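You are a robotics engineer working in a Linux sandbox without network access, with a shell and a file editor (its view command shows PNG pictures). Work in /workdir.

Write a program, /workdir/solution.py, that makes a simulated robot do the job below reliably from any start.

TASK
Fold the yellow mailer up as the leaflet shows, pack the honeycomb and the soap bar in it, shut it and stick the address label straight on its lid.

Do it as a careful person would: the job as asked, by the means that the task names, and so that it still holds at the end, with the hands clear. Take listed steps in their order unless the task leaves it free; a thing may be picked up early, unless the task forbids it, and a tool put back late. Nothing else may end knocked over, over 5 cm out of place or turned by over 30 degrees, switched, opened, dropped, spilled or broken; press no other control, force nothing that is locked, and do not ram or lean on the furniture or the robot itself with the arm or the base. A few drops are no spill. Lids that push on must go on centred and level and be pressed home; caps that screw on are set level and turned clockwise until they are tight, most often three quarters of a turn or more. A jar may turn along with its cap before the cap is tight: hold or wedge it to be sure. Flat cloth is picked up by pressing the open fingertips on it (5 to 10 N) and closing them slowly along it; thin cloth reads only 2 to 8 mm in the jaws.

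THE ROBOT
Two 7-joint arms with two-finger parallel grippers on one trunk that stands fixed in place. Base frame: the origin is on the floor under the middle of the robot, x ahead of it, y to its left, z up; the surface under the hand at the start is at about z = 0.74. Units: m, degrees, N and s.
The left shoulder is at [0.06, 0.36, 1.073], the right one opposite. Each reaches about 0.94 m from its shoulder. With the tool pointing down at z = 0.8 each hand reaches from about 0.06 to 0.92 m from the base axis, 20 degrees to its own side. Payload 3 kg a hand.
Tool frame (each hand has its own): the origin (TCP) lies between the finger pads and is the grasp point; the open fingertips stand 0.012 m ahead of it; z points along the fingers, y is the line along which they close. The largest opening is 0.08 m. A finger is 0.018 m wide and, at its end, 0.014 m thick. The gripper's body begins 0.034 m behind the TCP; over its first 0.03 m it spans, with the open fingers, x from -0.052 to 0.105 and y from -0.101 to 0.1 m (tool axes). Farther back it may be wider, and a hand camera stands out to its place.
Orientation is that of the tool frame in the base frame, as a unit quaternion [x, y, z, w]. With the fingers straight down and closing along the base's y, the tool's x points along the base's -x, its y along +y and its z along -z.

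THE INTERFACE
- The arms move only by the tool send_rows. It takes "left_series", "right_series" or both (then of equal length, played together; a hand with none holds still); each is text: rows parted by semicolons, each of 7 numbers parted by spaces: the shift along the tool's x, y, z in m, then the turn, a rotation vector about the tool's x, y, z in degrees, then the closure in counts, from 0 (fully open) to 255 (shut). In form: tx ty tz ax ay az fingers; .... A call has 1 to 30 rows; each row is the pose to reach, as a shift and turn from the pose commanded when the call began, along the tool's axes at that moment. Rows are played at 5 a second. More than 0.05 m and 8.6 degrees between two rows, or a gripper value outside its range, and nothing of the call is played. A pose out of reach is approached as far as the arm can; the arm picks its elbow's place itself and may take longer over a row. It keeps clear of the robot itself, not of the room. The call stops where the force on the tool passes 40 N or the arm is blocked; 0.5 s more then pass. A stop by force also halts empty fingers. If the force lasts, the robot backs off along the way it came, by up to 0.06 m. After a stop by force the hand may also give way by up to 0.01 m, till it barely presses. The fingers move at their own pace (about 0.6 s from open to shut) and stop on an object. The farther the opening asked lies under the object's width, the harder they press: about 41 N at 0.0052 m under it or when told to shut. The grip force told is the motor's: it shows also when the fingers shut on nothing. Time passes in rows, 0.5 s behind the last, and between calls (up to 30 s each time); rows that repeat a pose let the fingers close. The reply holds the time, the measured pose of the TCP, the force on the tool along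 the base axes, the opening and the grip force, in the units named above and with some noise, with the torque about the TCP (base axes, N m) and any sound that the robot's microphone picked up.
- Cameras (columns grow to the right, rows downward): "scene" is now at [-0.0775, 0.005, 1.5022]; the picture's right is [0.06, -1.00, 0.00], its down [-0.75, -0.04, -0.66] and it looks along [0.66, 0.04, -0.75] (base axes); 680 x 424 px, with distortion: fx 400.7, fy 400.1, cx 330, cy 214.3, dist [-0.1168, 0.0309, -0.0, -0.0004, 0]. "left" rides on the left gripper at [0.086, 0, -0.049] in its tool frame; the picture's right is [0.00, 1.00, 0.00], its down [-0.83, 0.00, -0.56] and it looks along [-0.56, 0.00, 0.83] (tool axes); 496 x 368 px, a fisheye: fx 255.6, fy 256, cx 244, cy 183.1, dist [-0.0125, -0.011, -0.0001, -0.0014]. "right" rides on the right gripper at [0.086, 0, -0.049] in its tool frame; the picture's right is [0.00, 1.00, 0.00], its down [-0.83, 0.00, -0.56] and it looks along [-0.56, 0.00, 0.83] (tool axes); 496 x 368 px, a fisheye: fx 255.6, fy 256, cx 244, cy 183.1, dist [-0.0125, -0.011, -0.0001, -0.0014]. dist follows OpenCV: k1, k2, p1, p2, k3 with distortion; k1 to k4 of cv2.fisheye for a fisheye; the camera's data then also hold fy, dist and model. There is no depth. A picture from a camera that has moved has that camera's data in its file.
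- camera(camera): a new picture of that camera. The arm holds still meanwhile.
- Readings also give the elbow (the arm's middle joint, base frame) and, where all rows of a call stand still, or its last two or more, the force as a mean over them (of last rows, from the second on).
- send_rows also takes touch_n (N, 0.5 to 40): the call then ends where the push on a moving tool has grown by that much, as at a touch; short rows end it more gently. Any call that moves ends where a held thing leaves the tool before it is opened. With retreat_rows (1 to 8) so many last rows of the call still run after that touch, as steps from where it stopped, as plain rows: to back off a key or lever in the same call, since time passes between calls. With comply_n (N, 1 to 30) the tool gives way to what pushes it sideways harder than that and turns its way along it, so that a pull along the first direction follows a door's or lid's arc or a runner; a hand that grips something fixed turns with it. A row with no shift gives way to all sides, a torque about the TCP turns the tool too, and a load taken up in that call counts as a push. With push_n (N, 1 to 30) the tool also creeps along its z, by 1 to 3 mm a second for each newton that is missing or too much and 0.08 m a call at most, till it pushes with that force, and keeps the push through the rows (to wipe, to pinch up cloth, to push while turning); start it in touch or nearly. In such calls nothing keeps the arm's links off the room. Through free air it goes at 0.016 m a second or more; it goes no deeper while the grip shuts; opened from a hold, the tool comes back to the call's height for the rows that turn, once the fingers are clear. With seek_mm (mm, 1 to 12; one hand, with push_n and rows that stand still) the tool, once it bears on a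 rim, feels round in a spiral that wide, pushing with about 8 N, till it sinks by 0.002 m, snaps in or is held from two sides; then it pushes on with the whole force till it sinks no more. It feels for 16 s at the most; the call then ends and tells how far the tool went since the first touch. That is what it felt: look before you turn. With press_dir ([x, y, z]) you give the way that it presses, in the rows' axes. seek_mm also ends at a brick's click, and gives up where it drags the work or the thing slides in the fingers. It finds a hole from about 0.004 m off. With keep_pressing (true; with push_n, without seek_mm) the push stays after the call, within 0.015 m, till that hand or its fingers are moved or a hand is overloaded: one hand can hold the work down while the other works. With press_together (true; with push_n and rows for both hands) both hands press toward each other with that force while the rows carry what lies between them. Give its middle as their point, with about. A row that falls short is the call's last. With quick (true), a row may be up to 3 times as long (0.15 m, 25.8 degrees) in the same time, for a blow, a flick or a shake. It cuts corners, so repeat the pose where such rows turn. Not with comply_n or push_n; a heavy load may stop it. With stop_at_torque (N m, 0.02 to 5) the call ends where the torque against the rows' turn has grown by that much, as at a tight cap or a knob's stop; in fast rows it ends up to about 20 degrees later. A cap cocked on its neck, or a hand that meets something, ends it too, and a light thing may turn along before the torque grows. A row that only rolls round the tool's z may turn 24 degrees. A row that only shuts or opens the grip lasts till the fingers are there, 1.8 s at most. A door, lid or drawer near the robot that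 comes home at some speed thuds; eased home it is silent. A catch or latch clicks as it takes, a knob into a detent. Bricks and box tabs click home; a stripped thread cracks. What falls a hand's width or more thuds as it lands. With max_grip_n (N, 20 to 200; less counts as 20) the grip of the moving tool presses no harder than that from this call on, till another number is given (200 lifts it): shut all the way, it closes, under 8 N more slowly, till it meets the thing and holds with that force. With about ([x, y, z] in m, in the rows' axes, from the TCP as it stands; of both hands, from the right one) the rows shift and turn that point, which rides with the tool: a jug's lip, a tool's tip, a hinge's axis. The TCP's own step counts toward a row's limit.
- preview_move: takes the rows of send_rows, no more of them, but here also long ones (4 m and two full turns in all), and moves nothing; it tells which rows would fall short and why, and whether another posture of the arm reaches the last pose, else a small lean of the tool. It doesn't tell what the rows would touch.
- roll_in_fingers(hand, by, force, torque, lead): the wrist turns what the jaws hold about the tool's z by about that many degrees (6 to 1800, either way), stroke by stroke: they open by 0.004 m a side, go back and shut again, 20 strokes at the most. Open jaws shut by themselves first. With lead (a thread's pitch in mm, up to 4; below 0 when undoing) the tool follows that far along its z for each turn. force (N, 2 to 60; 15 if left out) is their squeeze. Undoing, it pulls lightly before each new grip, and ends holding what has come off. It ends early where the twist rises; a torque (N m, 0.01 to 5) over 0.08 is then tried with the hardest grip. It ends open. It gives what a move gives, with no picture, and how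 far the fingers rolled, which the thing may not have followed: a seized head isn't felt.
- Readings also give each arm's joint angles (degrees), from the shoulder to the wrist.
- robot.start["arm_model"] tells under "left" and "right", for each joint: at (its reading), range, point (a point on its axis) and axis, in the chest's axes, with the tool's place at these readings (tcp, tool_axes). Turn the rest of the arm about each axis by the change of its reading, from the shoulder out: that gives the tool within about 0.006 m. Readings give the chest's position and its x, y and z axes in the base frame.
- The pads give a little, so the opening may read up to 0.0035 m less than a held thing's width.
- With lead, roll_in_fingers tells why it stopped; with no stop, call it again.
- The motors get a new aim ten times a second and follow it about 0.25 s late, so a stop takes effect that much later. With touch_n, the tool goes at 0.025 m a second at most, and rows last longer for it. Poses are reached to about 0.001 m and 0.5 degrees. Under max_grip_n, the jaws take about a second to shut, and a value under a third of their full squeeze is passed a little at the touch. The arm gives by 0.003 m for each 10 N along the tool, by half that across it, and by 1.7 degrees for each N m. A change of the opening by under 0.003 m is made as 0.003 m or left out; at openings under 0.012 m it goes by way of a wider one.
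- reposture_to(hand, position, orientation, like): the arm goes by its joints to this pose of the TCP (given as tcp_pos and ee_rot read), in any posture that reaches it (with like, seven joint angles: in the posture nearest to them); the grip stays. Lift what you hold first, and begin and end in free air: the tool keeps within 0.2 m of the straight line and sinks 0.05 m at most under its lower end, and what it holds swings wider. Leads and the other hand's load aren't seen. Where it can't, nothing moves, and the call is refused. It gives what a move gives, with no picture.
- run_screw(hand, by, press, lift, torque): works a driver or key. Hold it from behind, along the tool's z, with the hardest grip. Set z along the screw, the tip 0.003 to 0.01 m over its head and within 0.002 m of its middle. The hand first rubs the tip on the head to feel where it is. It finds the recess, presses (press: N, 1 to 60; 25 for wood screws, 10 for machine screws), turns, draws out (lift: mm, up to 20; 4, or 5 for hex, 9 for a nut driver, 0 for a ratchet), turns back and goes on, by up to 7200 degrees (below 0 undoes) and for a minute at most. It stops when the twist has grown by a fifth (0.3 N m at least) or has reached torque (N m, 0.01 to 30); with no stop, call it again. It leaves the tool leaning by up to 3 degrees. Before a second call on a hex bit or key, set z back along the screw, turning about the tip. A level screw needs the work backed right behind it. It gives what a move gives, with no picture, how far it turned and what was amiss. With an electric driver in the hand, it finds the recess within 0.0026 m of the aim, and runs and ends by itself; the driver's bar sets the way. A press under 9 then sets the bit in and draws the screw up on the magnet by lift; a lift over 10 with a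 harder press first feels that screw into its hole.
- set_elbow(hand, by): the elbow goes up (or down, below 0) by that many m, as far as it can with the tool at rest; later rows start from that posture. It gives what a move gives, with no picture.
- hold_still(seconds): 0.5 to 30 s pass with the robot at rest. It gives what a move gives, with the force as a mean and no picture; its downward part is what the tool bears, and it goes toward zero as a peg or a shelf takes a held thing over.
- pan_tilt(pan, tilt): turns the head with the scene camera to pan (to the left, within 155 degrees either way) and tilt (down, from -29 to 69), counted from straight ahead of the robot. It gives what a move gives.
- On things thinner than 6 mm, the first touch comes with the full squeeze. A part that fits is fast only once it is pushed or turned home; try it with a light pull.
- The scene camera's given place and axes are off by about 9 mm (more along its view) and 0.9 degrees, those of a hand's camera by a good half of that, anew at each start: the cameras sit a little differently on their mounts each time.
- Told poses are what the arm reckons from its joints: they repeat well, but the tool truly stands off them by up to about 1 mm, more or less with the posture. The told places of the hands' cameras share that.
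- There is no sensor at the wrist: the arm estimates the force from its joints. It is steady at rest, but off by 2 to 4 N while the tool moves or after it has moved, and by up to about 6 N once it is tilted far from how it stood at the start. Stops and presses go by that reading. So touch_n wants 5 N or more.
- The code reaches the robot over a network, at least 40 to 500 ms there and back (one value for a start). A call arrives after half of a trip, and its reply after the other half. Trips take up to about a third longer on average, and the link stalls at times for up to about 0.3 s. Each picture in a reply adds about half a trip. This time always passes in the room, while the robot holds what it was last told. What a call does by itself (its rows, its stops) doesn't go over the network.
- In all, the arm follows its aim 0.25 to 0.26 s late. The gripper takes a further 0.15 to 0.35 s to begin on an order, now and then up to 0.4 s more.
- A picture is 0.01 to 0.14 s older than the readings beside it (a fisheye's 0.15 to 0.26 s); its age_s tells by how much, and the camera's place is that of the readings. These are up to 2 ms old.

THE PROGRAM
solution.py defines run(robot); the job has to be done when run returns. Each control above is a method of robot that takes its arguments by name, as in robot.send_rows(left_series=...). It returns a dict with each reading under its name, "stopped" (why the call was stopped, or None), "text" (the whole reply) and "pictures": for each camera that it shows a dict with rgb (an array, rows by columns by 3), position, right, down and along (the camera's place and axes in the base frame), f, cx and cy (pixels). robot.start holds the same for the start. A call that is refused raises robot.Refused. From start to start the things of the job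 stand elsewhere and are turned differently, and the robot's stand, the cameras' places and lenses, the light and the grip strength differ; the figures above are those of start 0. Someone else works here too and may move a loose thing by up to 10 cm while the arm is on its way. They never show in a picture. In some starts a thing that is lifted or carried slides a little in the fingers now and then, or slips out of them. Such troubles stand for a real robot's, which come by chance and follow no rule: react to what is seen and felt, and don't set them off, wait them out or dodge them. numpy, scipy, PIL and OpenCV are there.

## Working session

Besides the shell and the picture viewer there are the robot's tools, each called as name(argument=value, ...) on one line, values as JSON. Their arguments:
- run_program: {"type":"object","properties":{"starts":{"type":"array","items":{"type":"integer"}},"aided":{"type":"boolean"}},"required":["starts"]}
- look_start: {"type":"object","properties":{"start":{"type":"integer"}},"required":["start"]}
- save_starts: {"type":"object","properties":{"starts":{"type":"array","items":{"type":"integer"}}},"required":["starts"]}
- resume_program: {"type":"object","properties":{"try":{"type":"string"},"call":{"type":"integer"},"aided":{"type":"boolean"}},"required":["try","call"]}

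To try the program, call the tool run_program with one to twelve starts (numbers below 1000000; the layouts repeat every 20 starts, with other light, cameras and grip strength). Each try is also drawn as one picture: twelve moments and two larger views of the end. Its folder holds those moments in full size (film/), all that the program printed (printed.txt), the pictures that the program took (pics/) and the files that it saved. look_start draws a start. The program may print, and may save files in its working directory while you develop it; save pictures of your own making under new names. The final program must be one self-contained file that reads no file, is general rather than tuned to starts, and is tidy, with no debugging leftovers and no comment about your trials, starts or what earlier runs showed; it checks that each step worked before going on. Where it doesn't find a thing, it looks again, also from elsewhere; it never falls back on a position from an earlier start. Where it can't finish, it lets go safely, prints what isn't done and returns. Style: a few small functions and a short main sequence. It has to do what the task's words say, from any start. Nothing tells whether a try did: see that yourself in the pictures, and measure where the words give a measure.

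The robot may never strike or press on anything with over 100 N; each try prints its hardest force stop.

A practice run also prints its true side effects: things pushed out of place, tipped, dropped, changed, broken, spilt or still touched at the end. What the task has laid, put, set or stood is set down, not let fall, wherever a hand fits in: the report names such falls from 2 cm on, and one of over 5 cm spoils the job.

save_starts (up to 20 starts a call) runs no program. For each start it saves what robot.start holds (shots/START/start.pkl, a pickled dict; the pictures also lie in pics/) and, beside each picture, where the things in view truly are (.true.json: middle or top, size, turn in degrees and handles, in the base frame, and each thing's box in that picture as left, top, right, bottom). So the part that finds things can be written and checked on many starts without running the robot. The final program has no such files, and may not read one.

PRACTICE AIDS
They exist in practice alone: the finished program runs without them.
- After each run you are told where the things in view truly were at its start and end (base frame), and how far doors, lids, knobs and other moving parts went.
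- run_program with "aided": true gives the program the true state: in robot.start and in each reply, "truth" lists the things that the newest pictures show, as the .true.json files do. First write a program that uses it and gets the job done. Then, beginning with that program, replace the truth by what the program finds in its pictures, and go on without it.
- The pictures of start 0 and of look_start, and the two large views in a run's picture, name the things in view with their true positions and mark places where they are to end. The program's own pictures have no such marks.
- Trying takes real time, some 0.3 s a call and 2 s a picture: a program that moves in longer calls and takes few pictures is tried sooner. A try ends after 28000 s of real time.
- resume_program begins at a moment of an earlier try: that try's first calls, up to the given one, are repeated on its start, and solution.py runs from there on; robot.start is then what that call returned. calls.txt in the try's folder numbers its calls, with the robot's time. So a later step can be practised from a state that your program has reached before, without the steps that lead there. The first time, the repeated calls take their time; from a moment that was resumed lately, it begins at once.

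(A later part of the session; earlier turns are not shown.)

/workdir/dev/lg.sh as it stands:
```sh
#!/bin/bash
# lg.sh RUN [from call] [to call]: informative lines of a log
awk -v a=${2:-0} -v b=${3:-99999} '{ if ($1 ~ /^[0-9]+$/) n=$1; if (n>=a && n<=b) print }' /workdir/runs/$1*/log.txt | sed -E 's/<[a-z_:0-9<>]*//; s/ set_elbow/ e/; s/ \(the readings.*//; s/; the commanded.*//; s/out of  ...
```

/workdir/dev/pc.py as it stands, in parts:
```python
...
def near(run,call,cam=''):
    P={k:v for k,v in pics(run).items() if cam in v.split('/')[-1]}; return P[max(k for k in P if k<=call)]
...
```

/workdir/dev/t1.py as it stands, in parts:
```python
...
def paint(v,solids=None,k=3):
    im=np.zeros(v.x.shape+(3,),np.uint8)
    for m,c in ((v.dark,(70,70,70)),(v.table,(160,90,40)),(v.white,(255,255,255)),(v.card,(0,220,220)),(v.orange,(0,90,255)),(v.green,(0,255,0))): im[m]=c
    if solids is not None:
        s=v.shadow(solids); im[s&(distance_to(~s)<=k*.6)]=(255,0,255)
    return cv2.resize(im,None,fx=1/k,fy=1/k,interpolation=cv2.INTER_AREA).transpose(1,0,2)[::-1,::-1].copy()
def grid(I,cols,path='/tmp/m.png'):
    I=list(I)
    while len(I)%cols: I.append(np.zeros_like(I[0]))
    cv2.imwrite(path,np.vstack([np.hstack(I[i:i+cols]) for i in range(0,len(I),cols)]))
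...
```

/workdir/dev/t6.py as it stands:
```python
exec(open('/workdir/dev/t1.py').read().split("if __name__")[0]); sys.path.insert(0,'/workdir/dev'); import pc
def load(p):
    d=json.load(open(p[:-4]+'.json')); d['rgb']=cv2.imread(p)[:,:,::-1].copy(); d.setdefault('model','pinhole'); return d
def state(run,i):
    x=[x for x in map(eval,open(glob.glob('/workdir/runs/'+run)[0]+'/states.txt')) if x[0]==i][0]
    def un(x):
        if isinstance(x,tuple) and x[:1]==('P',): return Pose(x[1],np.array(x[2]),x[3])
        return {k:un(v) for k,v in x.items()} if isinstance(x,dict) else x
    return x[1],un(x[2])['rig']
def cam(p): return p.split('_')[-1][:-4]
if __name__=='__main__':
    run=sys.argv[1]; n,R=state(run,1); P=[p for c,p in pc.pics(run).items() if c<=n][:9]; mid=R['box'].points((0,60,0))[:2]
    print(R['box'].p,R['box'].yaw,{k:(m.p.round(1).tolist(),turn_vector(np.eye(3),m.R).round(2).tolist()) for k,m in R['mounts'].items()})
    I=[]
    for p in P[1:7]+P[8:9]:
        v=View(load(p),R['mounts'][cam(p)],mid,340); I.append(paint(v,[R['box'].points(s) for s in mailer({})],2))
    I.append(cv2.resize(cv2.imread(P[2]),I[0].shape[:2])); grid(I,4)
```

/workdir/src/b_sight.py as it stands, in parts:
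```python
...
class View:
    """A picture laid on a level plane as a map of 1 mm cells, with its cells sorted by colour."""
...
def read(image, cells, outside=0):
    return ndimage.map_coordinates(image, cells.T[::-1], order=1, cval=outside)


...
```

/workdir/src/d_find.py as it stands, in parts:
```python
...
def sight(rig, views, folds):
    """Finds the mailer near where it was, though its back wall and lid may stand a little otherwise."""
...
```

run_program(starts=[101,102,103,246,107,108,113,119], aided=true)

```text
start 101: the program ran to its end; ended at 1312 s after 902 calls; force stops 0; side effects: none; picture: runs/093_start101/film.png
truly, at the start (base frame, m): yellow mailer middle [0.741, 0.043, 0.741], turned 73.0 degrees; honeycomb middle [0.585, 0.31, 0.75], turned -69.0 degrees; yellow mailer inside top [0.737, 0.044, 0.743], turned 73.0 degrees; soap bar middle [0.689, 0.407, 0.749], turned 11.0 degrees; address label middle [0.682, -0.403, 0.815], turned -54.0 degrees; yellow mailer left back ear middle [0.62, -0.037, 0.741], turned to 0.0 degrees (shut 90.0, open 0.0); yellow mailer left inner wall middle [0.685, -0.137, 0.741], turned to 0.0 degrees (shut 90.0, open 0.0); yellow mailer left wall top middle [0.695, -0.105, 0.741], turned to 0.0 degrees (shut 90.0, open 0.0); yellow mailer left lid wing middle [0.534, 0.002, 0.741], turned to 0.0 degrees (shut 90.0, open 0.0); yellow mailer left outer wall middle [0.706, -0.071, 0.741], turned to 0.0 degrees (shut 90.0, open 0.0); yellow mailer back wall middle [0.652, 0.071, 0.741], turned to -0.0 degrees (shut 90.0, open 0.0); yellow mailer tuck flap middle [0.481, 0.123, 0.741], turned to -0.0 degrees (shut 90.0, open 0.0); yellow mailer right lid wing middle [0.593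, 0.194, 0.741], turned to 0.0 degrees (shut 90.0, open 0.0); yellow mailer lid middle [0.565, 0.098, 0.741], turned to -0.0 degrees (shut 90.0, open 0.0); yellow mailer left front ear middle [0.796, -0.091, 0.741], turned to -0.0 degrees (shut 90.0, open 0.0); label feeder middle [0.709, -0.383, 0.777], turned -54.0 degrees
truly, at the end (base frame, m): address label middle [0.604, -0.016, 0.804], turned -91.0 degrees; label feeder middle [0.709, -0.384, 0.777], turned -54.0 degrees
truly, parts that move: yellow mailer left back ear turns from 90 (shut) to 0 (open) degrees: 0 at the start, 0 to 157.2 on the way, 89.6 at the end; yellow mailer left inner wall turns from 90 (shut) to 0 (open) degrees: 0 at the start, 0 to 110.9 on the way, 91.1 at the end; yellow mailer left wall top turns from 90 (shut) to 0 (open) degrees: 0 at the start, 0 to 89 on the way, 88.3 at the end; yellow mailer left lid wing turns from 90 (shut) to 0 (open) degrees: 0 at the start, 0 to 157.1 on the way, 92.1 at the end; yellow mailer left outer wall turns from 90 (shut) to 0 (open) degrees: 0 at the start, -0.1 to 90.4 on the way, 89.6 at the end; yellow mailer back wall turns from 90 (shut) to 0 (open) degrees: -0 at the start, -0 to 135.5 on the way, 90.7 at the end; yellow mailer tuck flap turns from 90 (shut) to 0 (open) degrees: -0 at the start, -2.4 to 120.7 on the way, 88.5 at the end; yellow mailer right lid wing turns from 90 (shut) to 0 (open) degrees: 0 at the start, 0 to 157.9 on the way, 92.4 at the end

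start 102: the program ran to its end; ended at 1416 s after 926 calls; force stops 0; side effects: none; picture: runs/093_start102/film.png
truly, at the start (base frame, m): yellow mailer middle [0.698, 0.131, 0.741], turned 135.0 degrees; honeycomb middle [0.689, 0.368, 0.75], turned 147.0 degrees; yellow mailer inside top [0.695, 0.128, 0.743], turned 135.0 degrees; soap bar middle [0.819, 0.354, 0.749], turned 134.0 degrees; address label middle [0.599, -0.35, 0.815], turned -78.0 degrees; label feeder middle [0.631, -0.343, 0.777], turned -78.0 degrees; yellow mailer left lid wing middle [0.638, -0.072, 0.741], turned to 0.0 degrees (shut 90.0, open 0.0); yellow mailer tuck flap middle [0.506, -0.062, 0.741], turned to -0.0 degrees (shut 90.0, open 0.0); yellow mailer left back ear middle [0.713, -0.014, 0.741], turned to 0.0 degrees (shut 90.0, open 0.0); yellow mailer lid middle [0.568, 0.0, 0.741], turned to -0.0 degrees (shut 90.0, open 0.0); yellow mailer right inner wall middle [0.564, 0.264, 0.741], turned to 0.0 degrees (shut 90.0, open 0.0); yellow mailer right wall top middle [0.589, 0.24, 0.741], turned to 0.0 degrees (shut 90.0, open 0.0); yellow mailer right back ear middle [0.554, 0.145, 0.741], turned to 0.0 degrees (shut 90.0, open 0.0); yellow mailer right outer wall middle [0.613, 0.215, 0.741], turned to 0.0 degrees (shut 90.0, open 0.0); yellow mailer back wall middle [0.632, 0.065, 0.741], turned to -0.0 degrees (shut 90.0, open 0.0); yellow mailer right lid wing middle [0.496, 0.071, 0.741], turned to 0.0 degrees (shut 90.0, open 0.0)
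truly, at the end (base frame, m): address label middle [0.605, -0.013, 0.804], turned -92.0 degrees; label feeder middle [0.631, -0.343, 0.777], turned -78.0 degrees
truly, parts that move: yellow mailer left lid wing turns from 90 (shut) to 0 (open) degrees: 0 at the start, 0 to 158.4 on the way, 93.5 at the end; yellow mailer tuck flap turns from 90 (shut) to 0 (open) degrees: -0 at the start, -1.3 to 120.4 on the way, 88.5 at the end; yellow mailer left back ear turns from 90 (shut) to 0 (open) degrees: 0 at the start, 0 to 155.7 on the way, 89.5 at the end; yellow mailer lid turns from 90 (shut) to 0 (open) degrees: -0 at the start, -39.2 to 91.5 on the way, 91.5 at the end; yellow mailer right inner wall turns from 90 (shut) to 0 (open) degrees: 0 at the start, 0 to 107.8 on the way, 90.5 at the end; yellow mailer right wall top turns from 90 (shut) to 0 (open) degrees: 0 at the start, 0 to 98.6 on the way, 88.9 at the end; yellow mailer right back ear turns from 90 (shut) to 0 (open) degrees: 0 at the start, -0.1 to 156.5 on the way, 89.5 at the end; yellow mailer right outer wall turns from 90 (shut) to 0 (open) degrees: 0 at the start, -0.1 to 90.4 on the way, 89.6 at the end

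start 103: the program ran to its end; ended at 575 s after 351 calls; force stops 0; side effects: none; picture: runs/093_start103/film.png
truly, at the start (base frame, m): yellow mailer middle [0.463, 0.006, 0.741], turned 155.0 degrees; honeycomb middle [0.333, 0.35, 0.75], turned -176.0 degrees; yellow mailer inside top [0.461, 0.002, 0.743], turned 155.0 degrees; soap bar middle [0.503, 0.334, 0.749], turned 92.0 degrees; address label middle [0.457, -0.348, 0.815], turned -68.0 degrees; yellow mailer left back ear middle [0.527, -0.124, 0.741], turned to 0.0 degrees (shut 90.0, open 0.0); yellow mailer left inner wall middle [0.635, -0.073, 0.741], turned to 0.0 degrees (shut 90.0, open 0.0); yellow mailer left wall top middle [0.604, -0.059, 0.741], turned to 0.0 degrees (shut 90.0, open 0.0); yellow mailer left outer wall middle [0.572, -0.044, 0.741], turned to 0.0 degrees (shut 90.0, open 0.0); yellow mailer front wall middle [0.502, 0.09, 0.741], turned to 0.0 degrees (shut 90.0, open 0.0); yellow mailer right front ear middle [0.4, 0.136, 0.741], turned to -0.0 degrees (shut 90.0, open 0.0); yellow mailer left lid wing middle [0.476, -0.205, 0.741], turned to 0.0 degrees (shut 90.0, open 0.0); label feeder middle [0.488, -0.335, 0.777], turned -68.0 degrees; yellow mailer back wall middle [0.424, -0.079, 0.741], turned to -0.0 degrees (shut 90.0, open 0.0); yellow mailer left front ear middle [0.604, 0.042, 0.741], turned to -0.0 degrees (shut 90.0, open 0.0); yellow mailer lid middle [0.386, -0.161, 0.741], turned to -0.0 degrees (shut 90.0, open 0.0)
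truly, at the end (base frame, m): yellow mailer middle [0.521, 0.144, 0.741], turned -90.0 degrees; honeycomb middle [0.424, 0.419, 0.75], turned -180.0 degrees; yellow mailer inside top [0.525, 0.144, 0.743], turned -90.0 degrees; soap bar middle [0.542, 0.419, 0.749], turned -180.0 degrees; address label middle [0.457, -0.348, 0.815], turned -68.0 degrees; yellow mailer right lid wing middle [0.635, 0.044, 0.854], turned to 0.1 degrees (shut 90.0, open 0.0); yellow mailer left front ear middle [0.47, 0.229, 0.781], turned to 90.8 degrees (shut 90.0, open 0.0); yellow mailer tuck flap middle [0.671, 0.144, 0.932], turned to 1.1 degrees (shut 90.0, open 0.0); yellow mailer front wall middle [0.446, 0.144, 0.769], turned to 63.1 degrees (shut 90.0, open 0.0); yellow mailer right back ear middle [0.595, 0.032, 0.769], turned to 0.0 degrees (shut 90.0, open 0.0); yellow mailer left wall top middle [0.521, 0.299, 0.742], turned to 0.1 degrees (shut 90.0, open 0.0); yellow mailer left outer wall middle [0.521, 0.264, 0.742], turned to 0.4 degrees (shut 90.0, open 0.0); yellow mailer left back ear middle [0.571, 0.228, 0.78], turned to 91.3 degrees (shut 90.0, open 0.0); yellow mailer lid middle [0.635, 0.144, 0.853], turned to -0.1 degrees (shut 90.0, open 0.0); yellow mailer left inner wall middle [0.521, 0.333, 0.742], turned to 0.0 degrees (shut 90.0, open 0.0); yellow mailer left lid wing middle [0.635, 0.244, 0.854], turned to 0.1 degrees (shut 90.0, open 0.0)
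truly, parts that move: yellow mailer left back ear turns from 90 (shut) to 0 (open) degrees: 0 at the start, 0 to 155.5 on the way, 91.3 at the end; yellow mailer left inner wall turns from 90 (shut) to 0 (open) degrees: 0 at the start, 0 to 0 on the way, 0 at the end; yellow mailer left wall top turns from 90 (shut) to 0 (open) degrees: 0 at the start, 0 to 0.1 on the way, 0.1 at the end; yellow mailer left outer wall turns from 90 (shut) to 0 (open) degrees: 0 at the start, 0 to 0.7 on the way, 0.4 at the end; yellow mailer front wall turns from 90 (shut) to 0 (open) degrees: 0 at the start, -22.6 to 111.1 on the way, 63.1 at the end; yellow mailer right front ear turns from 90 (shut) to 0 (open) degrees: -0 at the start, -0 to -0 on the way, 0 at the end; yellow mailer left lid wing turns from 90 (shut) to 0 (open) degrees: 0 at the start, 0 to 0.1 on the way, 0.1 at the end; yellow mailer back wall turns from 90 (shut) to 0 (open) degrees: -0 at the start, -0 to 136.5 on the way, 65 at the end
step 5 call 351 left hand out of reach, approached as far as the arm can: row 1 (row 1: the arm would meet the robot's body; short by 0.01 m and 3.0 degrees)

start 246: the program ran to its end; ended at 169 s after 126 calls; force stops 0; side effects: none; picture: runs/093_start246/film.png
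truly, at the start (base frame, m): yellow mailer middle [0.392, 0.085, 0.741], turned -111.0 degrees; honeycomb middle [0.376, 0.402, 0.75], turned -145.0 degrees; yellow mailer inside top [0.396, 0.084, 0.743], turned -111.0 degrees; soap bar middle [0.63, 0.426, 0.749], turned -106.0 degrees; address label middle [0.326, -0.258, 0.815], turned -63.0 degrees; yellow mailer right lid wing middle [0.529, -0.075, 0.741], turned to 0.0 degrees (shut 90.0, open 0.0); yellow mailer right back ear middle [0.437, -0.053, 0.741], turned to 0.0 degrees (shut 90.0, open 0.0); yellow mailer lid middle [0.564, 0.019, 0.741], turned to -0.0 degrees (shut 90.0, open 0.0); yellow mailer back wall middle [0.479, 0.051, 0.741], turned to -0.0 degrees (shut 90.0, open 0.0); yellow mailer tuck flap middle [0.646, -0.013, 0.741], turned to -0.0 degrees (shut 90.0, open 0.0); yellow mailer right outer wall middle [0.349, -0.027, 0.741], turned to 0.0 degrees (shut 90.0, open 0.0); yellow mailer right wall top middle [0.336, -0.059, 0.741], turned to 0.0 degrees (shut 90.0, open 0.0); yellow mailer left lid wing middle [0.601, 0.112, 0.741], turned to 0.0 degrees (shut 90.0, open 0.0); yellow mailer right inner wall middle [0.324, -0.091, 0.741], turned to 0.0 degrees (shut 90.0, open 0.0); label feeder middle [0.355, -0.243, 0.777], turned -63.0 degrees; yellow mailer left back ear middle [0.518, 0.157, 0.741], turned to 0.0 degrees (shut 90.0, open 0.0)
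truly, at the end (base frame, m): yellow mailer middle [0.392, 0.085, 0.741], turned -111.0 degrees; honeycomb middle [0.376, 0.402, 0.75], turned -145.0 degrees; yellow mailer inside top [0.396, 0.084, 0.743], turned -111.0 degrees; soap bar middle [0.63, 0.426, 0.749], turned -106.0 degrees; address label middle [0.326, -0.258, 0.815], turned -63.0 degrees; yellow mailer left inner wall middle [0.46, 0.262, 0.741], turned to 0.0 degrees (shut 90.0, open 0.0); yellow mailer left wall top middle [0.448, 0.23, 0.741], turned to 0.0 degrees (shut 90.0, open 0.0); yellow mailer left back ear middle [0.518, 0.157, 0.741], turned to 0.0 degrees (shut 90.0, open 0.0); yellow mailer left outer wall middle [0.435, 0.197, 0.741], turned to 0.0 degrees (shut 90.0, open 0.0); ball of twine middle [0.87, 0.63, 0.775], turned -90.0 degrees; yellow mailer left lid wing middle [0.601, 0.112, 0.741], turned to 0.0 degrees (shut 90.0, open 0.0); yellow mailer left front ear middle [0.347, 0.223, 0.741], turned to -0.0 degrees (shut 90.0, open 0.0); leaflet middle [0.839, 0.086, 0.873], turned -92.0 degrees; yellow mailer back wall middle [0.479, 0.051, 0.741], turned to -0.0 degrees (shut 90.0, open 0.0); label feeder middle [0.355, -0.243, 0.777], turned -63.0 degrees; yellow mailer lid middle [0.564, 0.019, 0.741], turned to -0.0 degrees (shut 90.0, open 0.0)
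truly, parts that move: yellow mailer right lid wing turns from 90 (shut) to 0 (open) degrees: 0 at the start, 0 to 0 on the way, 0 at the end; yellow mailer right back ear turns from 90 (shut) to 0 (open) degrees: 0 at the start, 0 to 0 on the way, 0 at the end; yellow mailer lid turns from 90 (shut) to 0 (open) degrees: -0 at the start, -0 to -0 on the way, -0 at the end; yellow mailer back wall turns from 90 (shut) to 0 (open) degrees: -0 at the start, -0 to -0 on the way, -0 at the end; yellow mailer tuck flap turns from 90 (shut) to 0 (open) degrees: -0 at the start, -0 to -0 on the way, -0 at the end; yellow mailer right outer wall turns from 90 (shut) to 0 (open) degrees: 0 at the start, 0 to 0 on the way, 0 at the end; yellow mailer right wall top turns from 90 (shut) to 0 (open) degrees: 0 at the start, 0 to 0 on the way, 0 at the end; yellow mailer left lid wing turns from 90 (shut) to 0 (open) degrees: 0 at the start, 0 to 0 on the way, 0 at the end
step 1 call 126 the soap bar is not where it was

start 107: the program ran to its end; ended at 1349 s after 859 calls; force stops 0; side effects: none; picture: runs/093_start107/film.png
truly, at the start (base frame, m): yellow mailer middle [0.574, -0.031, 0.741], turned -53.0 degrees; honeycomb middle [0.418, 0.189, 0.75], turned 9.0 degrees; yellow mailer inside top [0.577, -0.028, 0.743], turned -53.0 degrees; soap bar middle [0.43, 0.292, 0.749], turned 153.0 degrees; address label middle [0.557, -0.382, 0.815], turned -109.0 degrees; label feeder middle [0.588, -0.393, 0.777], turned -109.0 degrees; yellow mailer right front ear middle [0.569, -0.176, 0.741], turned to -0.0 degrees (shut 90.0, open 0.0); yellow mailer right inner wall middle [0.689, -0.181, 0.741], turned to 0.0 degrees (shut 90.0, open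 0.0); yellow mailer right wall top middle [0.668, -0.154, 0.741], turned to 0.0 degrees (shut 90.0, open 0.0); yellow mailer left lid wing middle [0.661, 0.162, 0.741], turned to 0.0 degrees (shut 90.0, open 0.0); yellow mailer right outer wall middle [0.647, -0.126, 0.741], turned to 0.0 degrees (shut 90.0, open 0.0); yellow mailer left back ear middle [0.579, 0.114, 0.741], turned to 0.0 degrees (shut 90.0, open 0.0); yellow mailer front wall middle [0.5, -0.087, 0.741], turned to 0.0 degrees (shut 90.0, open 0.0); yellow mailer lid middle [0.721, 0.081, 0.741], turned to -0.0 degrees (shut 90.0, open 0.0); yellow mailer tuck flap middle [0.79, 0.134, 0.741], turned to -0.0 degrees (shut 90.0, open 0.0); yellow mailer back wall middle [0.648, 0.026, 0.741], turned to -0.0 degrees (shut 90.0, open 0.0)
truly, at the end (base frame, m): address label middle [0.562, -0.017, 0.804], turned -93.0 degrees; label feeder middle [0.588, -0.393, 0.777], turned -109.0 degrees
truly, parts that move: yellow mailer right front ear turns from 90 (shut) to 0 (open) degrees: -0 at the start, -3.1 to 153 on the way, 89.5 at the end; yellow mailer right inner wall turns from 90 (shut) to 0 (open) degrees: 0 at the start, 0 to 97.6 on the way, 89 at the end; yellow mailer right wall top turns from 90 (shut) to 0 (open) degrees: 0 at the start, 0 to 99.4 on the way, 90.3 at the end; yellow mailer left lid wing turns from 90 (shut) to 0 (open) degrees: 0 at the start, 0 to 157.3 on the way, 93.1 at the end; yellow mailer right outer wall turns from 90 (shut) to 0 (open) degrees: 0 at the start, -0.1 to 90.4 on the way, 89.6 at the end; yellow mailer left back ear turns from 90 (shut) to 0 (open) degrees: 0 at the start, 0 to 158.7 on the way, 89.6 at the end; yellow mailer front wall turns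 from 90 (shut) to 0 (open) degrees: 0 at the start, -19.4 to 110.8 on the way, 89.4 at the end; yellow mailer lid turns from 90 (shut) to 0 (open) degrees: -0 at the start, -37.9 to 91.4 on the way, 91.4 at the end

start 108: the program ran to its end; ended at 476 s after 325 calls; force stops 0; side effects: none; picture: runs/093_start108/film.png
truly, at the start (base frame, m): yellow mailer middle [0.436, 0.03, 0.741], turned 4.0 degrees; honeycomb middle [0.359, 0.374, 0.75], turned 87.0 degrees; yellow mailer inside top [0.435, 0.034, 0.743], turned 4.0 degrees; soap bar middle [0.613, 0.251, 0.749], turned -25.0 degrees; address label middle [0.349, -0.254, 0.815], turned -120.0 degrees; yellow mailer right front ear middle [0.554, -0.054, 0.741], turned to -0.0 degrees (shut 90.0, open 0.0); yellow mailer front wall middle [0.442, -0.062, 0.741], turned to 0.0 degrees (shut 90.0, open 0.0); leaflet middle [0.815, -0.01, 0.873], turned -96.0 degrees; yellow mailer right outer wall middle [0.555, 0.038, 0.741], turned to 0.0 degrees (shut 90.0, open 0.0); yellow mailer right wall top middle [0.59, 0.04, 0.741], turned to 0.0 degrees (shut 90.0, open 0.0); label feeder middle [0.378, -0.271, 0.777], turned -120.0 degrees; yellow mailer right inner wall middle [0.625, 0.042, 0.741], turned to 0.0 degrees (shut 90.0, open 0.0); yellow mailer right lid wing middle [0.524, 0.222, 0.741], turned to 0.0 degrees (shut 90.0, open 0.0); yellow mailer tuck flap middle [0.418, 0.302, 0.741], turned to -0.0 degrees (shut 90.0, open 0.0); yellow mailer lid middle [0.424, 0.214, 0.741], turned to -0.0 degrees (shut 90.0, open 0.0); yellow mailer right back ear middle [0.542, 0.129, 0.741], turned to 0.0 degrees (shut 90.0, open 0.0)
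truly, at the end (base frame, m): yellow mailer middle [0.517, 0.095, 0.741], turned -90.0 degrees; honeycomb middle [0.488, 0.5, 0.75], turned 178.0 degrees; yellow mailer inside top [0.521, 0.095, 0.743], turned -90.0 degrees; soap bar middle [0.374, 0.501, 0.749], turned 0.0 degrees; address label middle [0.349, -0.254, 0.815], turned -120.0 degrees; yellow mailer right lid wing middle [0.639, -0.005, 0.85], turned to 0.2 degrees (shut 90.0, open 0.0); yellow mailer left front ear middle [0.466, 0.182, 0.781], turned to 85.1 degrees (shut 90.0, open 0.0); yellow mailer tuck flap middle [0.681, 0.095, 0.926], turned to 1.2 degrees (shut 90.0, open 0.0); yellow mailer front wall middle [0.441, 0.095, 0.769], turned to 62.6 degrees (shut 90.0, open 0.0); yellow mailer right back ear middle [0.594, -0.017, 0.768], turned to 0.0 degrees (shut 90.0, open 0.0); yellow mailer left wall top middle [0.517, 0.25, 0.742], turned to -0.0 degrees (shut 90.0, open 0.0); yellow mailer left outer wall middle [0.517, 0.215, 0.742], turned to 0.0 degrees (shut 90.0, open 0.0); yellow mailer left back ear middle [0.569, 0.179, 0.781], turned to 91.8 degrees (shut 90.0, open 0.0); yellow mailer left inner wall middle [0.517, 0.284, 0.742], turned to 0.0 degrees (shut 90.0, open 0.0); yellow mailer lid middle [0.639, 0.095, 0.849], turned to 0.1 degrees (shut 90.0, open 0.0); yellow mailer left lid wing middle [0.639, 0.196, 0.85], turned to 0.2 degrees (shut 90.0, open 0.0)
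truly, parts that move: yellow mailer right front ear turns from 90 (shut) to 0 (open) degrees: -0 at the start, -0 to 0.1 on the way, 0.1 at the end; yellow mailer front wall turns from 90 (shut) to 0 (open) degrees: 0 at the start, -20.8 to 111.4 on the way, 62.6 at the end; yellow mailer right outer wall turns from 90 (shut) to 0 (open) degrees: 0 at the start, -0.3 to 0.5 on the way, 0.3 at the end; yellow mailer right wall top turns from 90 (shut) to 0 (open) degrees: 0 at the start, 0 to 0.3 on the way, 0.2 at the end; yellow mailer right inner wall turns from 90 (shut) to 0 (open) degrees: 0 at the start, 0 to 0.1 on the way, 0.1 at the end; yellow mailer right lid wing turns from 90 (shut) to 0 (open) degrees: 0 at the start, 0 to 0.2 on the way, 0.2 at the end; yellow mailer tuck flap turns from 90 (shut) to 0 (open) degrees: -0 at the start, -0 to 1.2 on the way, 1.2 at the end; yellow mailer lid turns from 90 (shut) to 0 (open) degrees: -0 at the start, -3.5 to 0.5 on the way, 0.1 at the end
step 5 call 325 left hand out of reach, approached as far as the arm can: row 1 (row 1: the arm would meet the robot's body; short by 0.012 m and 3.0 degrees)

start 113: the program ran to its end; ended at 1481 s after 991 calls; force stops 0; side effects: none; picture: runs/093_start113/film.png
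truly, at the start (base frame, m): yellow mailer middle [0.736, -0.034, 0.741], turned 78.0 degrees; honeycomb middle [0.812, 0.34, 0.75], turned -55.0 degrees; yellow mailer inside top [0.732, -0.033, 0.743], turned 78.0 degrees; soap bar middle [0.553, 0.22, 0.749], turned -135.0 degrees; address label middle [0.493, -0.393, 0.815], turned -73.0 degrees; yellow mailer left back ear middle [0.622, -0.124, 0.741], turned to 0.0 degrees (shut 90.0, open 0.0); yellow mailer right lid wing middle [0.576, 0.104, 0.741], turned to 0.0 degrees (shut 90.0, open 0.0); yellow mailer left inner wall middle [0.695, -0.219, 0.741], turned to 0.0 degrees (shut 90.0, open 0.0); yellow mailer left wall top middle [0.702, -0.185, 0.741], turned to 0.0 degrees (shut 90.0, open 0.0); yellow mailer left outer wall middle [0.71, -0.151, 0.741], turned to 0.0 degrees (shut 90.0, open 0.0); yellow mailer left lid wing middle [0.533, -0.092, 0.741], turned to 0.0 degrees (shut 90.0, open 0.0); label feeder middle [0.524, -0.383, 0.777], turned -73.0 degrees; yellow mailer tuck flap middle [0.47, 0.024, 0.741], turned to -0.0 degrees (shut 90.0, open 0.0); yellow mailer right back ear middle [0.67, 0.095, 0.741], turned to 0.0 degrees (shut 90.0, open 0.0); yellow mailer back wall middle [0.645, -0.014, 0.741], turned to -0.0 degrees (shut 90.0, open 0.0); yellow mailer lid middle [0.555, 0.006, 0.741], turned to -0.0 degrees (shut 90.0, open 0.0)
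truly, at the end (base frame, m): address label middle [0.567, -0.009, 0.804], turned -90.0 degrees; label feeder middle [0.524, -0.383, 0.777], turned -73.0 degrees
truly, parts that move: yellow mailer left back ear turns from 90 (shut) to 0 (open) degrees: 0 at the start, 0 to 156.4 on the way, 89.5 at the end; yellow mailer right lid wing turns from 90 (shut) to 0 (open) degrees: 0 at the start, 0 to 158.3 on the way, 93.2 at the end; yellow mailer left inner wall turns from 90 (shut) to 0 (open) degrees: 0 at the start, 0 to 113.1 on the way, 90.9 at the end; yellow mailer left wall top turns from 90 (shut) to 0 (open) degrees: 0 at the start, 0 to 89.9 on the way, 88.5 at the end; yellow mailer left outer wall turns from 90 (shut) to 0 (open) degrees: 0 at the start, 0 to 90.4 on the way, 89.6 at the end; yellow mailer left lid wing turns from 90 (shut) to 0 (open) degrees: 0 at the start, 0 to 158 on the way, 93.4 at the end; yellow mailer tuck flap turns from 90 (shut) to 0 (open) degrees: -0 at the start, -0.8 to 120.3 on the way, 88.5 at the end; yellow mailer right back ear turns from 90 (shut) to 0 (open) degrees: 0 at the start, -0.1 to 156.9 on the way, 89.6 at the end

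start 119: the program ran to its end; ended at 660 s after 460 calls; force stops 1, the hardest at 40 N; side effects: none; picture: runs/093_start119/film.png
truly, at the start (base frame, m): yellow mailer middle [0.478, -0.092, 0.741], turned 5.0 degrees; honeycomb middle [0.428, 0.278, 0.75], turned 30.0 degrees; yellow mailer inside top [0.478, -0.088, 0.743], turned 5.0 degrees; soap bar middle [0.546, 0.263, 0.749], turned -146.0 degrees; address label middle [0.481, -0.283, 0.815], turned -129.0 degrees; label feeder middle [0.507, -0.304, 0.777], turned -129.0 degrees; yellow mailer tuck flap middle [0.453, 0.179, 0.741], turned to -0.0 degrees (shut 90.0, open 0.0); yellow mailer front wall middle [0.486, -0.184, 0.741], turned to 0.0 degrees (shut 90.0, open 0.0); yellow mailer lid middle [0.461, 0.092, 0.741], turned to -0.0 degrees (shut 90.0, open 0.0); yellow mailer right front ear middle [0.598, -0.173, 0.741], turned to -0.0 degrees (shut 90.0, open 0.0); yellow mailer right lid wing middle [0.561, 0.102, 0.741], turned to 0.0 degrees (shut 90.0, open 0.0); yellow mailer left front ear middle [0.374, -0.193, 0.741], turned to -0.0 degrees (shut 90.0, open 0.0); yellow mailer right outer wall middle [0.597, -0.081, 0.741], turned to 0.0 degrees (shut 90.0, open 0.0); yellow mailer left lid wing middle [0.361, 0.084, 0.741], turned to 0.0 degrees (shut 90.0, open 0.0); yellow mailer left outer wall middle [0.358, -0.103, 0.741], turned to -0.0 degrees (shut 90.0, open 0.0); yellow mailer right wall top middle [0.632, -0.077, 0.741], turned to 0.0 degrees (shut 90.0, open 0.0)
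truly, at the end (base frame, m): yellow mailer middle [0.56, 0.197, 0.741], turned -90.0 degrees; honeycomb middle [0.49, 0.472, 0.75], turned 180.0 degrees; yellow mailer inside top [0.564, 0.197, 0.743], turned -90.0 degrees; soap bar middle [0.375, 0.472, 0.749], turned 0.0 degrees; address label middle [0.481, -0.283, 0.815], turned -129.0 degrees; yellow mailer right lid wing middle [0.685, 0.097, 0.848], turned to 0.1 degrees (shut 90.0, open 0.0); yellow mailer left lid wing middle [0.684, 0.298, 0.848], turned to 0.1 degrees (shut 90.0, open 0.0); yellow mailer right back ear middle [0.613, 0.114, 0.781], turned to 93.0 degrees (shut 90.0, open 0.0); yellow mailer tuck flap middle [0.728, 0.198, 0.923], turned to 1.1 degrees (shut 90.0, open 0.0); yellow mailer left back ear middle [0.612, 0.281, 0.781], turned to 91.0 degrees (shut 90.0, open 0.0); yellow mailer lid middle [0.684, 0.197, 0.847], turned to -0.3 degrees (shut 90.0, open 0.0); yellow mailer left front ear middle [0.508, 0.283, 0.781], turned to 87.3 degrees (shut 90.0, open 0.0); yellow mailer right inner wall middle [0.561, 0.008, 0.742], turned to -0.0 degrees (shut 90.0, open 0.0); yellow mailer right wall top middle [0.56, 0.042, 0.742], turned to 0.0 degrees (shut 90.0, open 0.0); yellow mailer left inner wall middle [0.559, 0.386, 0.742], turned to -0.0 degrees (shut 90.0, open 0.0); yellow mailer left wall top middle [0.559, 0.352, 0.742], turned to 0.0 degrees (shut 90.0, open 0.0)
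truly, parts that move: yellow mailer tuck flap turns from 90 (shut) to 0 (open) degrees: -0 at the start, -0 to 1.1 on the way, 1.1 at the end; yellow mailer front wall turns from 90 (shut) to 0 (open) degrees: 0 at the start, -19 to 109.4 on the way, 62.9 at the end; yellow mailer lid turns from 90 (shut) to 0 (open) degrees: -0 at the start, -3.4 to 0.5 on the way, -0.3 at the end; yellow mailer right front ear turns from 90 (shut) to 0 (open) degrees: -0 at the start, -0 to -0 on the way, 0 at the end; yellow mailer right lid wing turns from 90 (shut) to 0 (open) degrees: 0 at the start, 0 to 0.1 on the way, 0.1 at the end; yellow mailer left front ear turns from 90 (shut) to 0 (open) degrees: -0 at the start, -0 to 148.8 on the way, 87.3 at the end; yellow mailer right outer wall turns from 90 (shut) to 0 (open) degrees: 0 at the start, -0.1 to 0.4 on the way, 0 at the end; yellow mailer left lid wing turns from 90 (shut) to 0 (open) degrees: 0 at the start, 0 to 0.1 on the way, 0.1 at the end
step 5 call 460 the mailer is not in sight
```

```bash
cd /workdir
cp -r src src_093; python3 - <<'E'
import cv2,glob
I=[]
for s in (101,102,107,113):
    p=sorted(glob.glob('/workdir/runs/093_start%d/pics/*_left.png'%s))[-1]; I.append(cv2.imread(p))
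import numpy as np
cv2.imwrite('/tmp/m.png',np.vstack([np.hstack(I[:2]),np.hstack(I[2:])]))
E
for s in 103 108; do W=200 dev/lg.sh 093_start$s | tail -14; echo; done; W=200 dev/lg.sh 093_start246 50 | head -20; echo; grep -E "TROUBLE|stopped|STEP" runs/093_start119/log.txt | cut -c1-220
```

```text
331  let_go:676 lq(-43,10,37,135,-164,-33,68)
332  rest:585 lq(-43,9,37,135,-163,-33,68) ! left hand OOR: row 1 (row 1: joint 5, 6 at its end (1 is at the shoulder); short by 0.028 m and 0.0 degrees)
333 e rest:585 lq(-43,9,37,135,-163,-33,68) ! left hand OOR: row 1
334  rest:585 lq(-44,8,37,135,-162,-33,67) ! left hand OOR: row 1 (row 1: joint 5, 6 at its end (1 is at the shoulder); short by 0.026 m and 0.0 degrees)
335 e rest:585 lq(-44,8,37,135,-162,-33,67) ! left hand OOR: row 1
TROUBLE left hand OOR: row 1 (row 1: joint 5, 6 at its end (1 is at the shoulder); short by 0.026 m and 0.0 degrees) rest:585
336 reposture_to swing_out:592
339 reposture_to swing_out:592
  sight 3 519.7,143.3,-89.9 err -1.3,-0.7 0.1 65,0 share 0.91
348  grip_front_wall:946 lq(-127,38,112,173,-50,8,-62) lo=36.0 ! left hand OOR: row 5 (row 5: the arm would meet the robot's body; short by 0.011 m and 2.0 degrees)
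349 e grip_front_wall:946 lq(-127,38,112,173,-50,8,-62) ! left hand OOR: row 1
350  grip_front_wall:946 lq(-127,38,112,173,-50,8,-62) ! left hand OOR: row 1 (row 1: the arm would meet the robot's body; short by 0.01 m and 3.0 degrees)
351 e grip_front_wall:946 lq(-127,38,112,173,-50,8,-62) ! left hand OOR: row 1
TROUBLE left hand OOR: row 1 (row 1: the arm would meet the robot's body; short by 0.01 m and 3.0 degrees) grip_front_wall:946

305  let_go:676 lq(-125,34,118,174,-55,3,-49)
306  rest:585 llag(-0,-1,0) lq(-123,39,119,171,-53,9,-50)
307 e rest:585 lq(-123,40,117,171,-55,10,-49) ! left hand OOR: row 1
310 reposture_to swing_out:592
312  rest:586 rlag(2,2,-3)
313 reposture_to swing_out:592
314  look:708 rlag(0,-0,-0)
315  look:709 llag(-1,1,1) rlag(1,1,-2)
  sight 3 516.9,94.6,-89.8 err -0.1,-0.4 0.2 62,-1 share 0.92
322  grip_front_wall:946 lq(-121,30,116,172,-55,1,-47) lo=36.0 ! left hand OOR: row 5 (row 5: the arm would meet the robot's body; short by 0.011 m and 2.0 degrees)
323 e grip_front_wall:946 lq(-121,30,116,172,-55,1,-47) ! left hand OOR: row 1
324  grip_front_wall:946 lq(-121,30,116,172,-55,1,-47) ! left hand OOR: row 1 (row 1: the arm would meet the robot's body; short by 0.012 m and 3.0 degrees)
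325 e grip_front_wall:946 lq(-121,30,116,172,-55,1,-47) ! left hand OOR: row 1
TROUBLE left hand OOR: row 1 (row 1: the arm would meet the robot's body; short by 0.012 m and 3.0 degrees) grip_front_wall:946

  label ('322,-259,-63', 'err -3.7,-0.7 -0.1') 0.96
  table 220 749 -164
STEP 1 52 t75 real95
  good honeycomb ('373,400,-147', 'err -2.8,-1.9 -1.7') 0.85
  good soap bar ('636,432,-103', 'err 5.7,6.0 2.6') 0.86
57  pick:743 rlag(0,-0,-0)
  good soap bar ('631,427,-106', 'err 0.7,0.8 -0.1') 0.85
  good soap bar None 0.85
TROUBLE the soap bar is not where it was pick:747
70 reposture_to swing_out:592
73 reposture_to swing_out:592
  good honeycomb ('373,400,-147', 'err -2.7,-1.7 -1.8') 0.86
  good soap bar ('636,432,-103', 'err 5.6,6.3 2.8') 0.87
  good soap bar ('631,426,-106', 'err 0.7,0.3 -0.1') 0.86
  good soap bar None 0.86
TROUBLE the soap bar is not where it was pick:747
91 reposture_to swing_out:592
94 reposture_to swing_out:592
  good honeycomb ('373,400,-147', 'err -2.6,-1.9 -1.9') 0.86
  good soap bar ('636,433,-103', 'err 6.0,6.8 2.5') 0.87

STEP 0 0 t0 real0
STEP 1 52 t64 real82
TROUBLE the soap bar is not where it was pick:747
STEP 2 127 t160 real213
141  drag:810 ro=6.2 box(12,19,2,-1,0) ! stopped in row 5 (right hand): the force on the tool passed its limit at 40 N (the readings are from after the stop); the commanded pose is now the measured one
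TROUBLE stopped in row 5 (right hand): the force on the tool passed its limit at 40 N (the readings are from after the stop); the commanded pose is now the measured one drag:810
STEP 3 255 t329 real530
STEP 4 285 t396 real737
STEP 5 344 t482 real991
TROUBLE the mailer is not in sight sight:690
TROUBLE the mailer is not in sight sight:690
```

View /tmp/m.png

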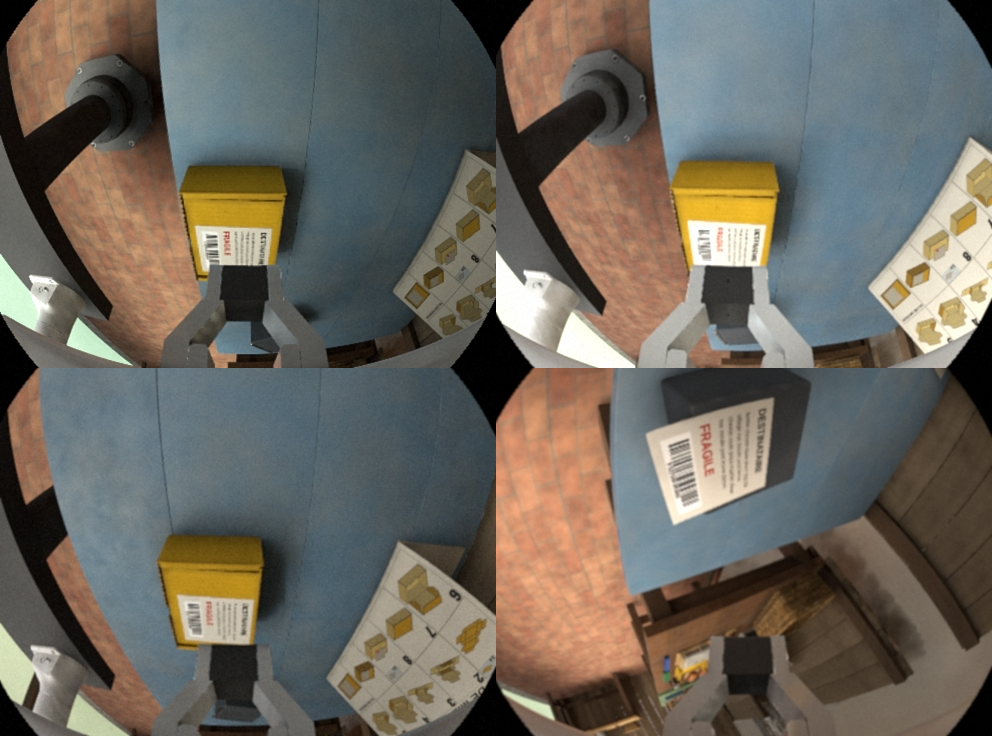

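```bash
cd /workdir && NOQ=1 W=200 dev/lg.sh 093_start119 127 145; NOQ=1 dev/lg.sh 093_start119 52 70;  echo ...; NOQ=1 W=200 dev/lg.sh 093_start119 344 | grep -E "sight|box|TROUBLE|crease"; cat > /tmp/a.py <<'E'
import sys
sys.argv=['x']
exec(open('/workdir/dev/t6.py').read().split("\nif __name__")[0])
I=[]
def show(run,step,call,cam,mid,reach,h=0):
    n,R=state(run,step); p=pc.near(run,call,cam); v=View(load(p),R['mounts'][cam],np.array(mid),reach,h)
    I.append(cv2.resize(cv2.imread(p),(500,360))); I.append(cv2.resize(paint(v,None,1),(500,360)))
show('093_start246',1,64,'left',(631,427),170,15)
show('093_start119',5,460,'scene',(620,197),380)
grid(I,2)
E
python3 /tmp/a.py
```

```text
  good soap bar ('374,474,1', 'err -0.8,1.5 0.6') 0.91
STEP 2 127 t160 real213
  sight 3 478.3,-90.6,5.5 err 0.3,1.4 0.5  share 0.94
136  drag:807 lo=0.0 ro=0.0
138  drag:808 llag(1,0,3) rlag(-1,1,4)
  sight 1 478.6,-90.7,5.5 err 0.6,1.3 0.5  share 0.64
141  drag:810 ro=6.2 box(12,19,2,-1,0) ! stopped in row 5 (right hand): the force on the tool passed its limit at 40 N
TROUBLE stopped in row 5 (right hand): the force on the tool passed its limit at 40 N
142  let_go:675 llag(-0,-0,0) lo=15.0 rlag(0,-1,-0) ro=0.0
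145  let_go:675 ro=15.0
  label ('480,-281,-128', 'err -1.2,2.4 0.7') 0.94
  table 272 652 -203
STEP 1 52 t64 real82
  good honeycomb ('427,280,-150', 'err -1.1,1.7 0.1') 0.84
  good soap bar ('546,265,-145', 'err 0.4,1.6 1.4') 0.87
57  pick:743 llag(-1,-0,0) rlag(1,2,0)
  good honeycomb ('429,280,-150', 'err 0.9,1.6 0.2') 0.92
  good honeycomb ('434,282,-150', 'err 5.7,3.7 0.3') 0.93
66  pick:750 lo=54.7
67  park_goods:774 honey(3,417,35,65,3)
68  park_goods:774 honey(25,466,35,104,3)
69  park_goods:774 honey(46,518,35,143,3)
70  park_goods:774 honey(60,561,33,175,6)
...
  sight 3 561.8,69.3,-90.0 err -0.2,1.3 -0.0 64,1 share 0.92
  crease left back ear 92
  crease left front ear 100
  sight 3 561.9,69.4,-90.0 err -0.1,1.4 -0.0 65,1 share 0.92
  sight 1 561.4,68.6,-89.9 err -0.6,0.6 0.1 68,-4 share 0.83
  sight 3 560.3,196.9,-90.0 err 0.3,0.9 -0.0 64,1 share 0.93
376  grip_front_wall:946 lo=35.9 box(1,-0,1,0,0)
  sight 1 561.2,195.7,-90.1 err 1.2,-0.3 -0.1 69,-4 share 0.70
385  fold_flap:932 F=64 rbe=50 box(1,-0,3,0,2)
387  fold_flap:932 B=77 rbe=85 box(1,-0,2,0,0)
TROUBLE the mailer is not in sight sight:690
  sight 3 560.2,197.2,-89.8 err 0.2,1.2 0.2 60,1 share 0.93
  sight 1 561.6,196.7,-90.5 err 1.6,0.7 -0.5 66,-5 share 0.70
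443  fold_flap:932 rbe=156 box(-1,-0,2,1,0)
TROUBLE the mailer is not in sight sight:690
```

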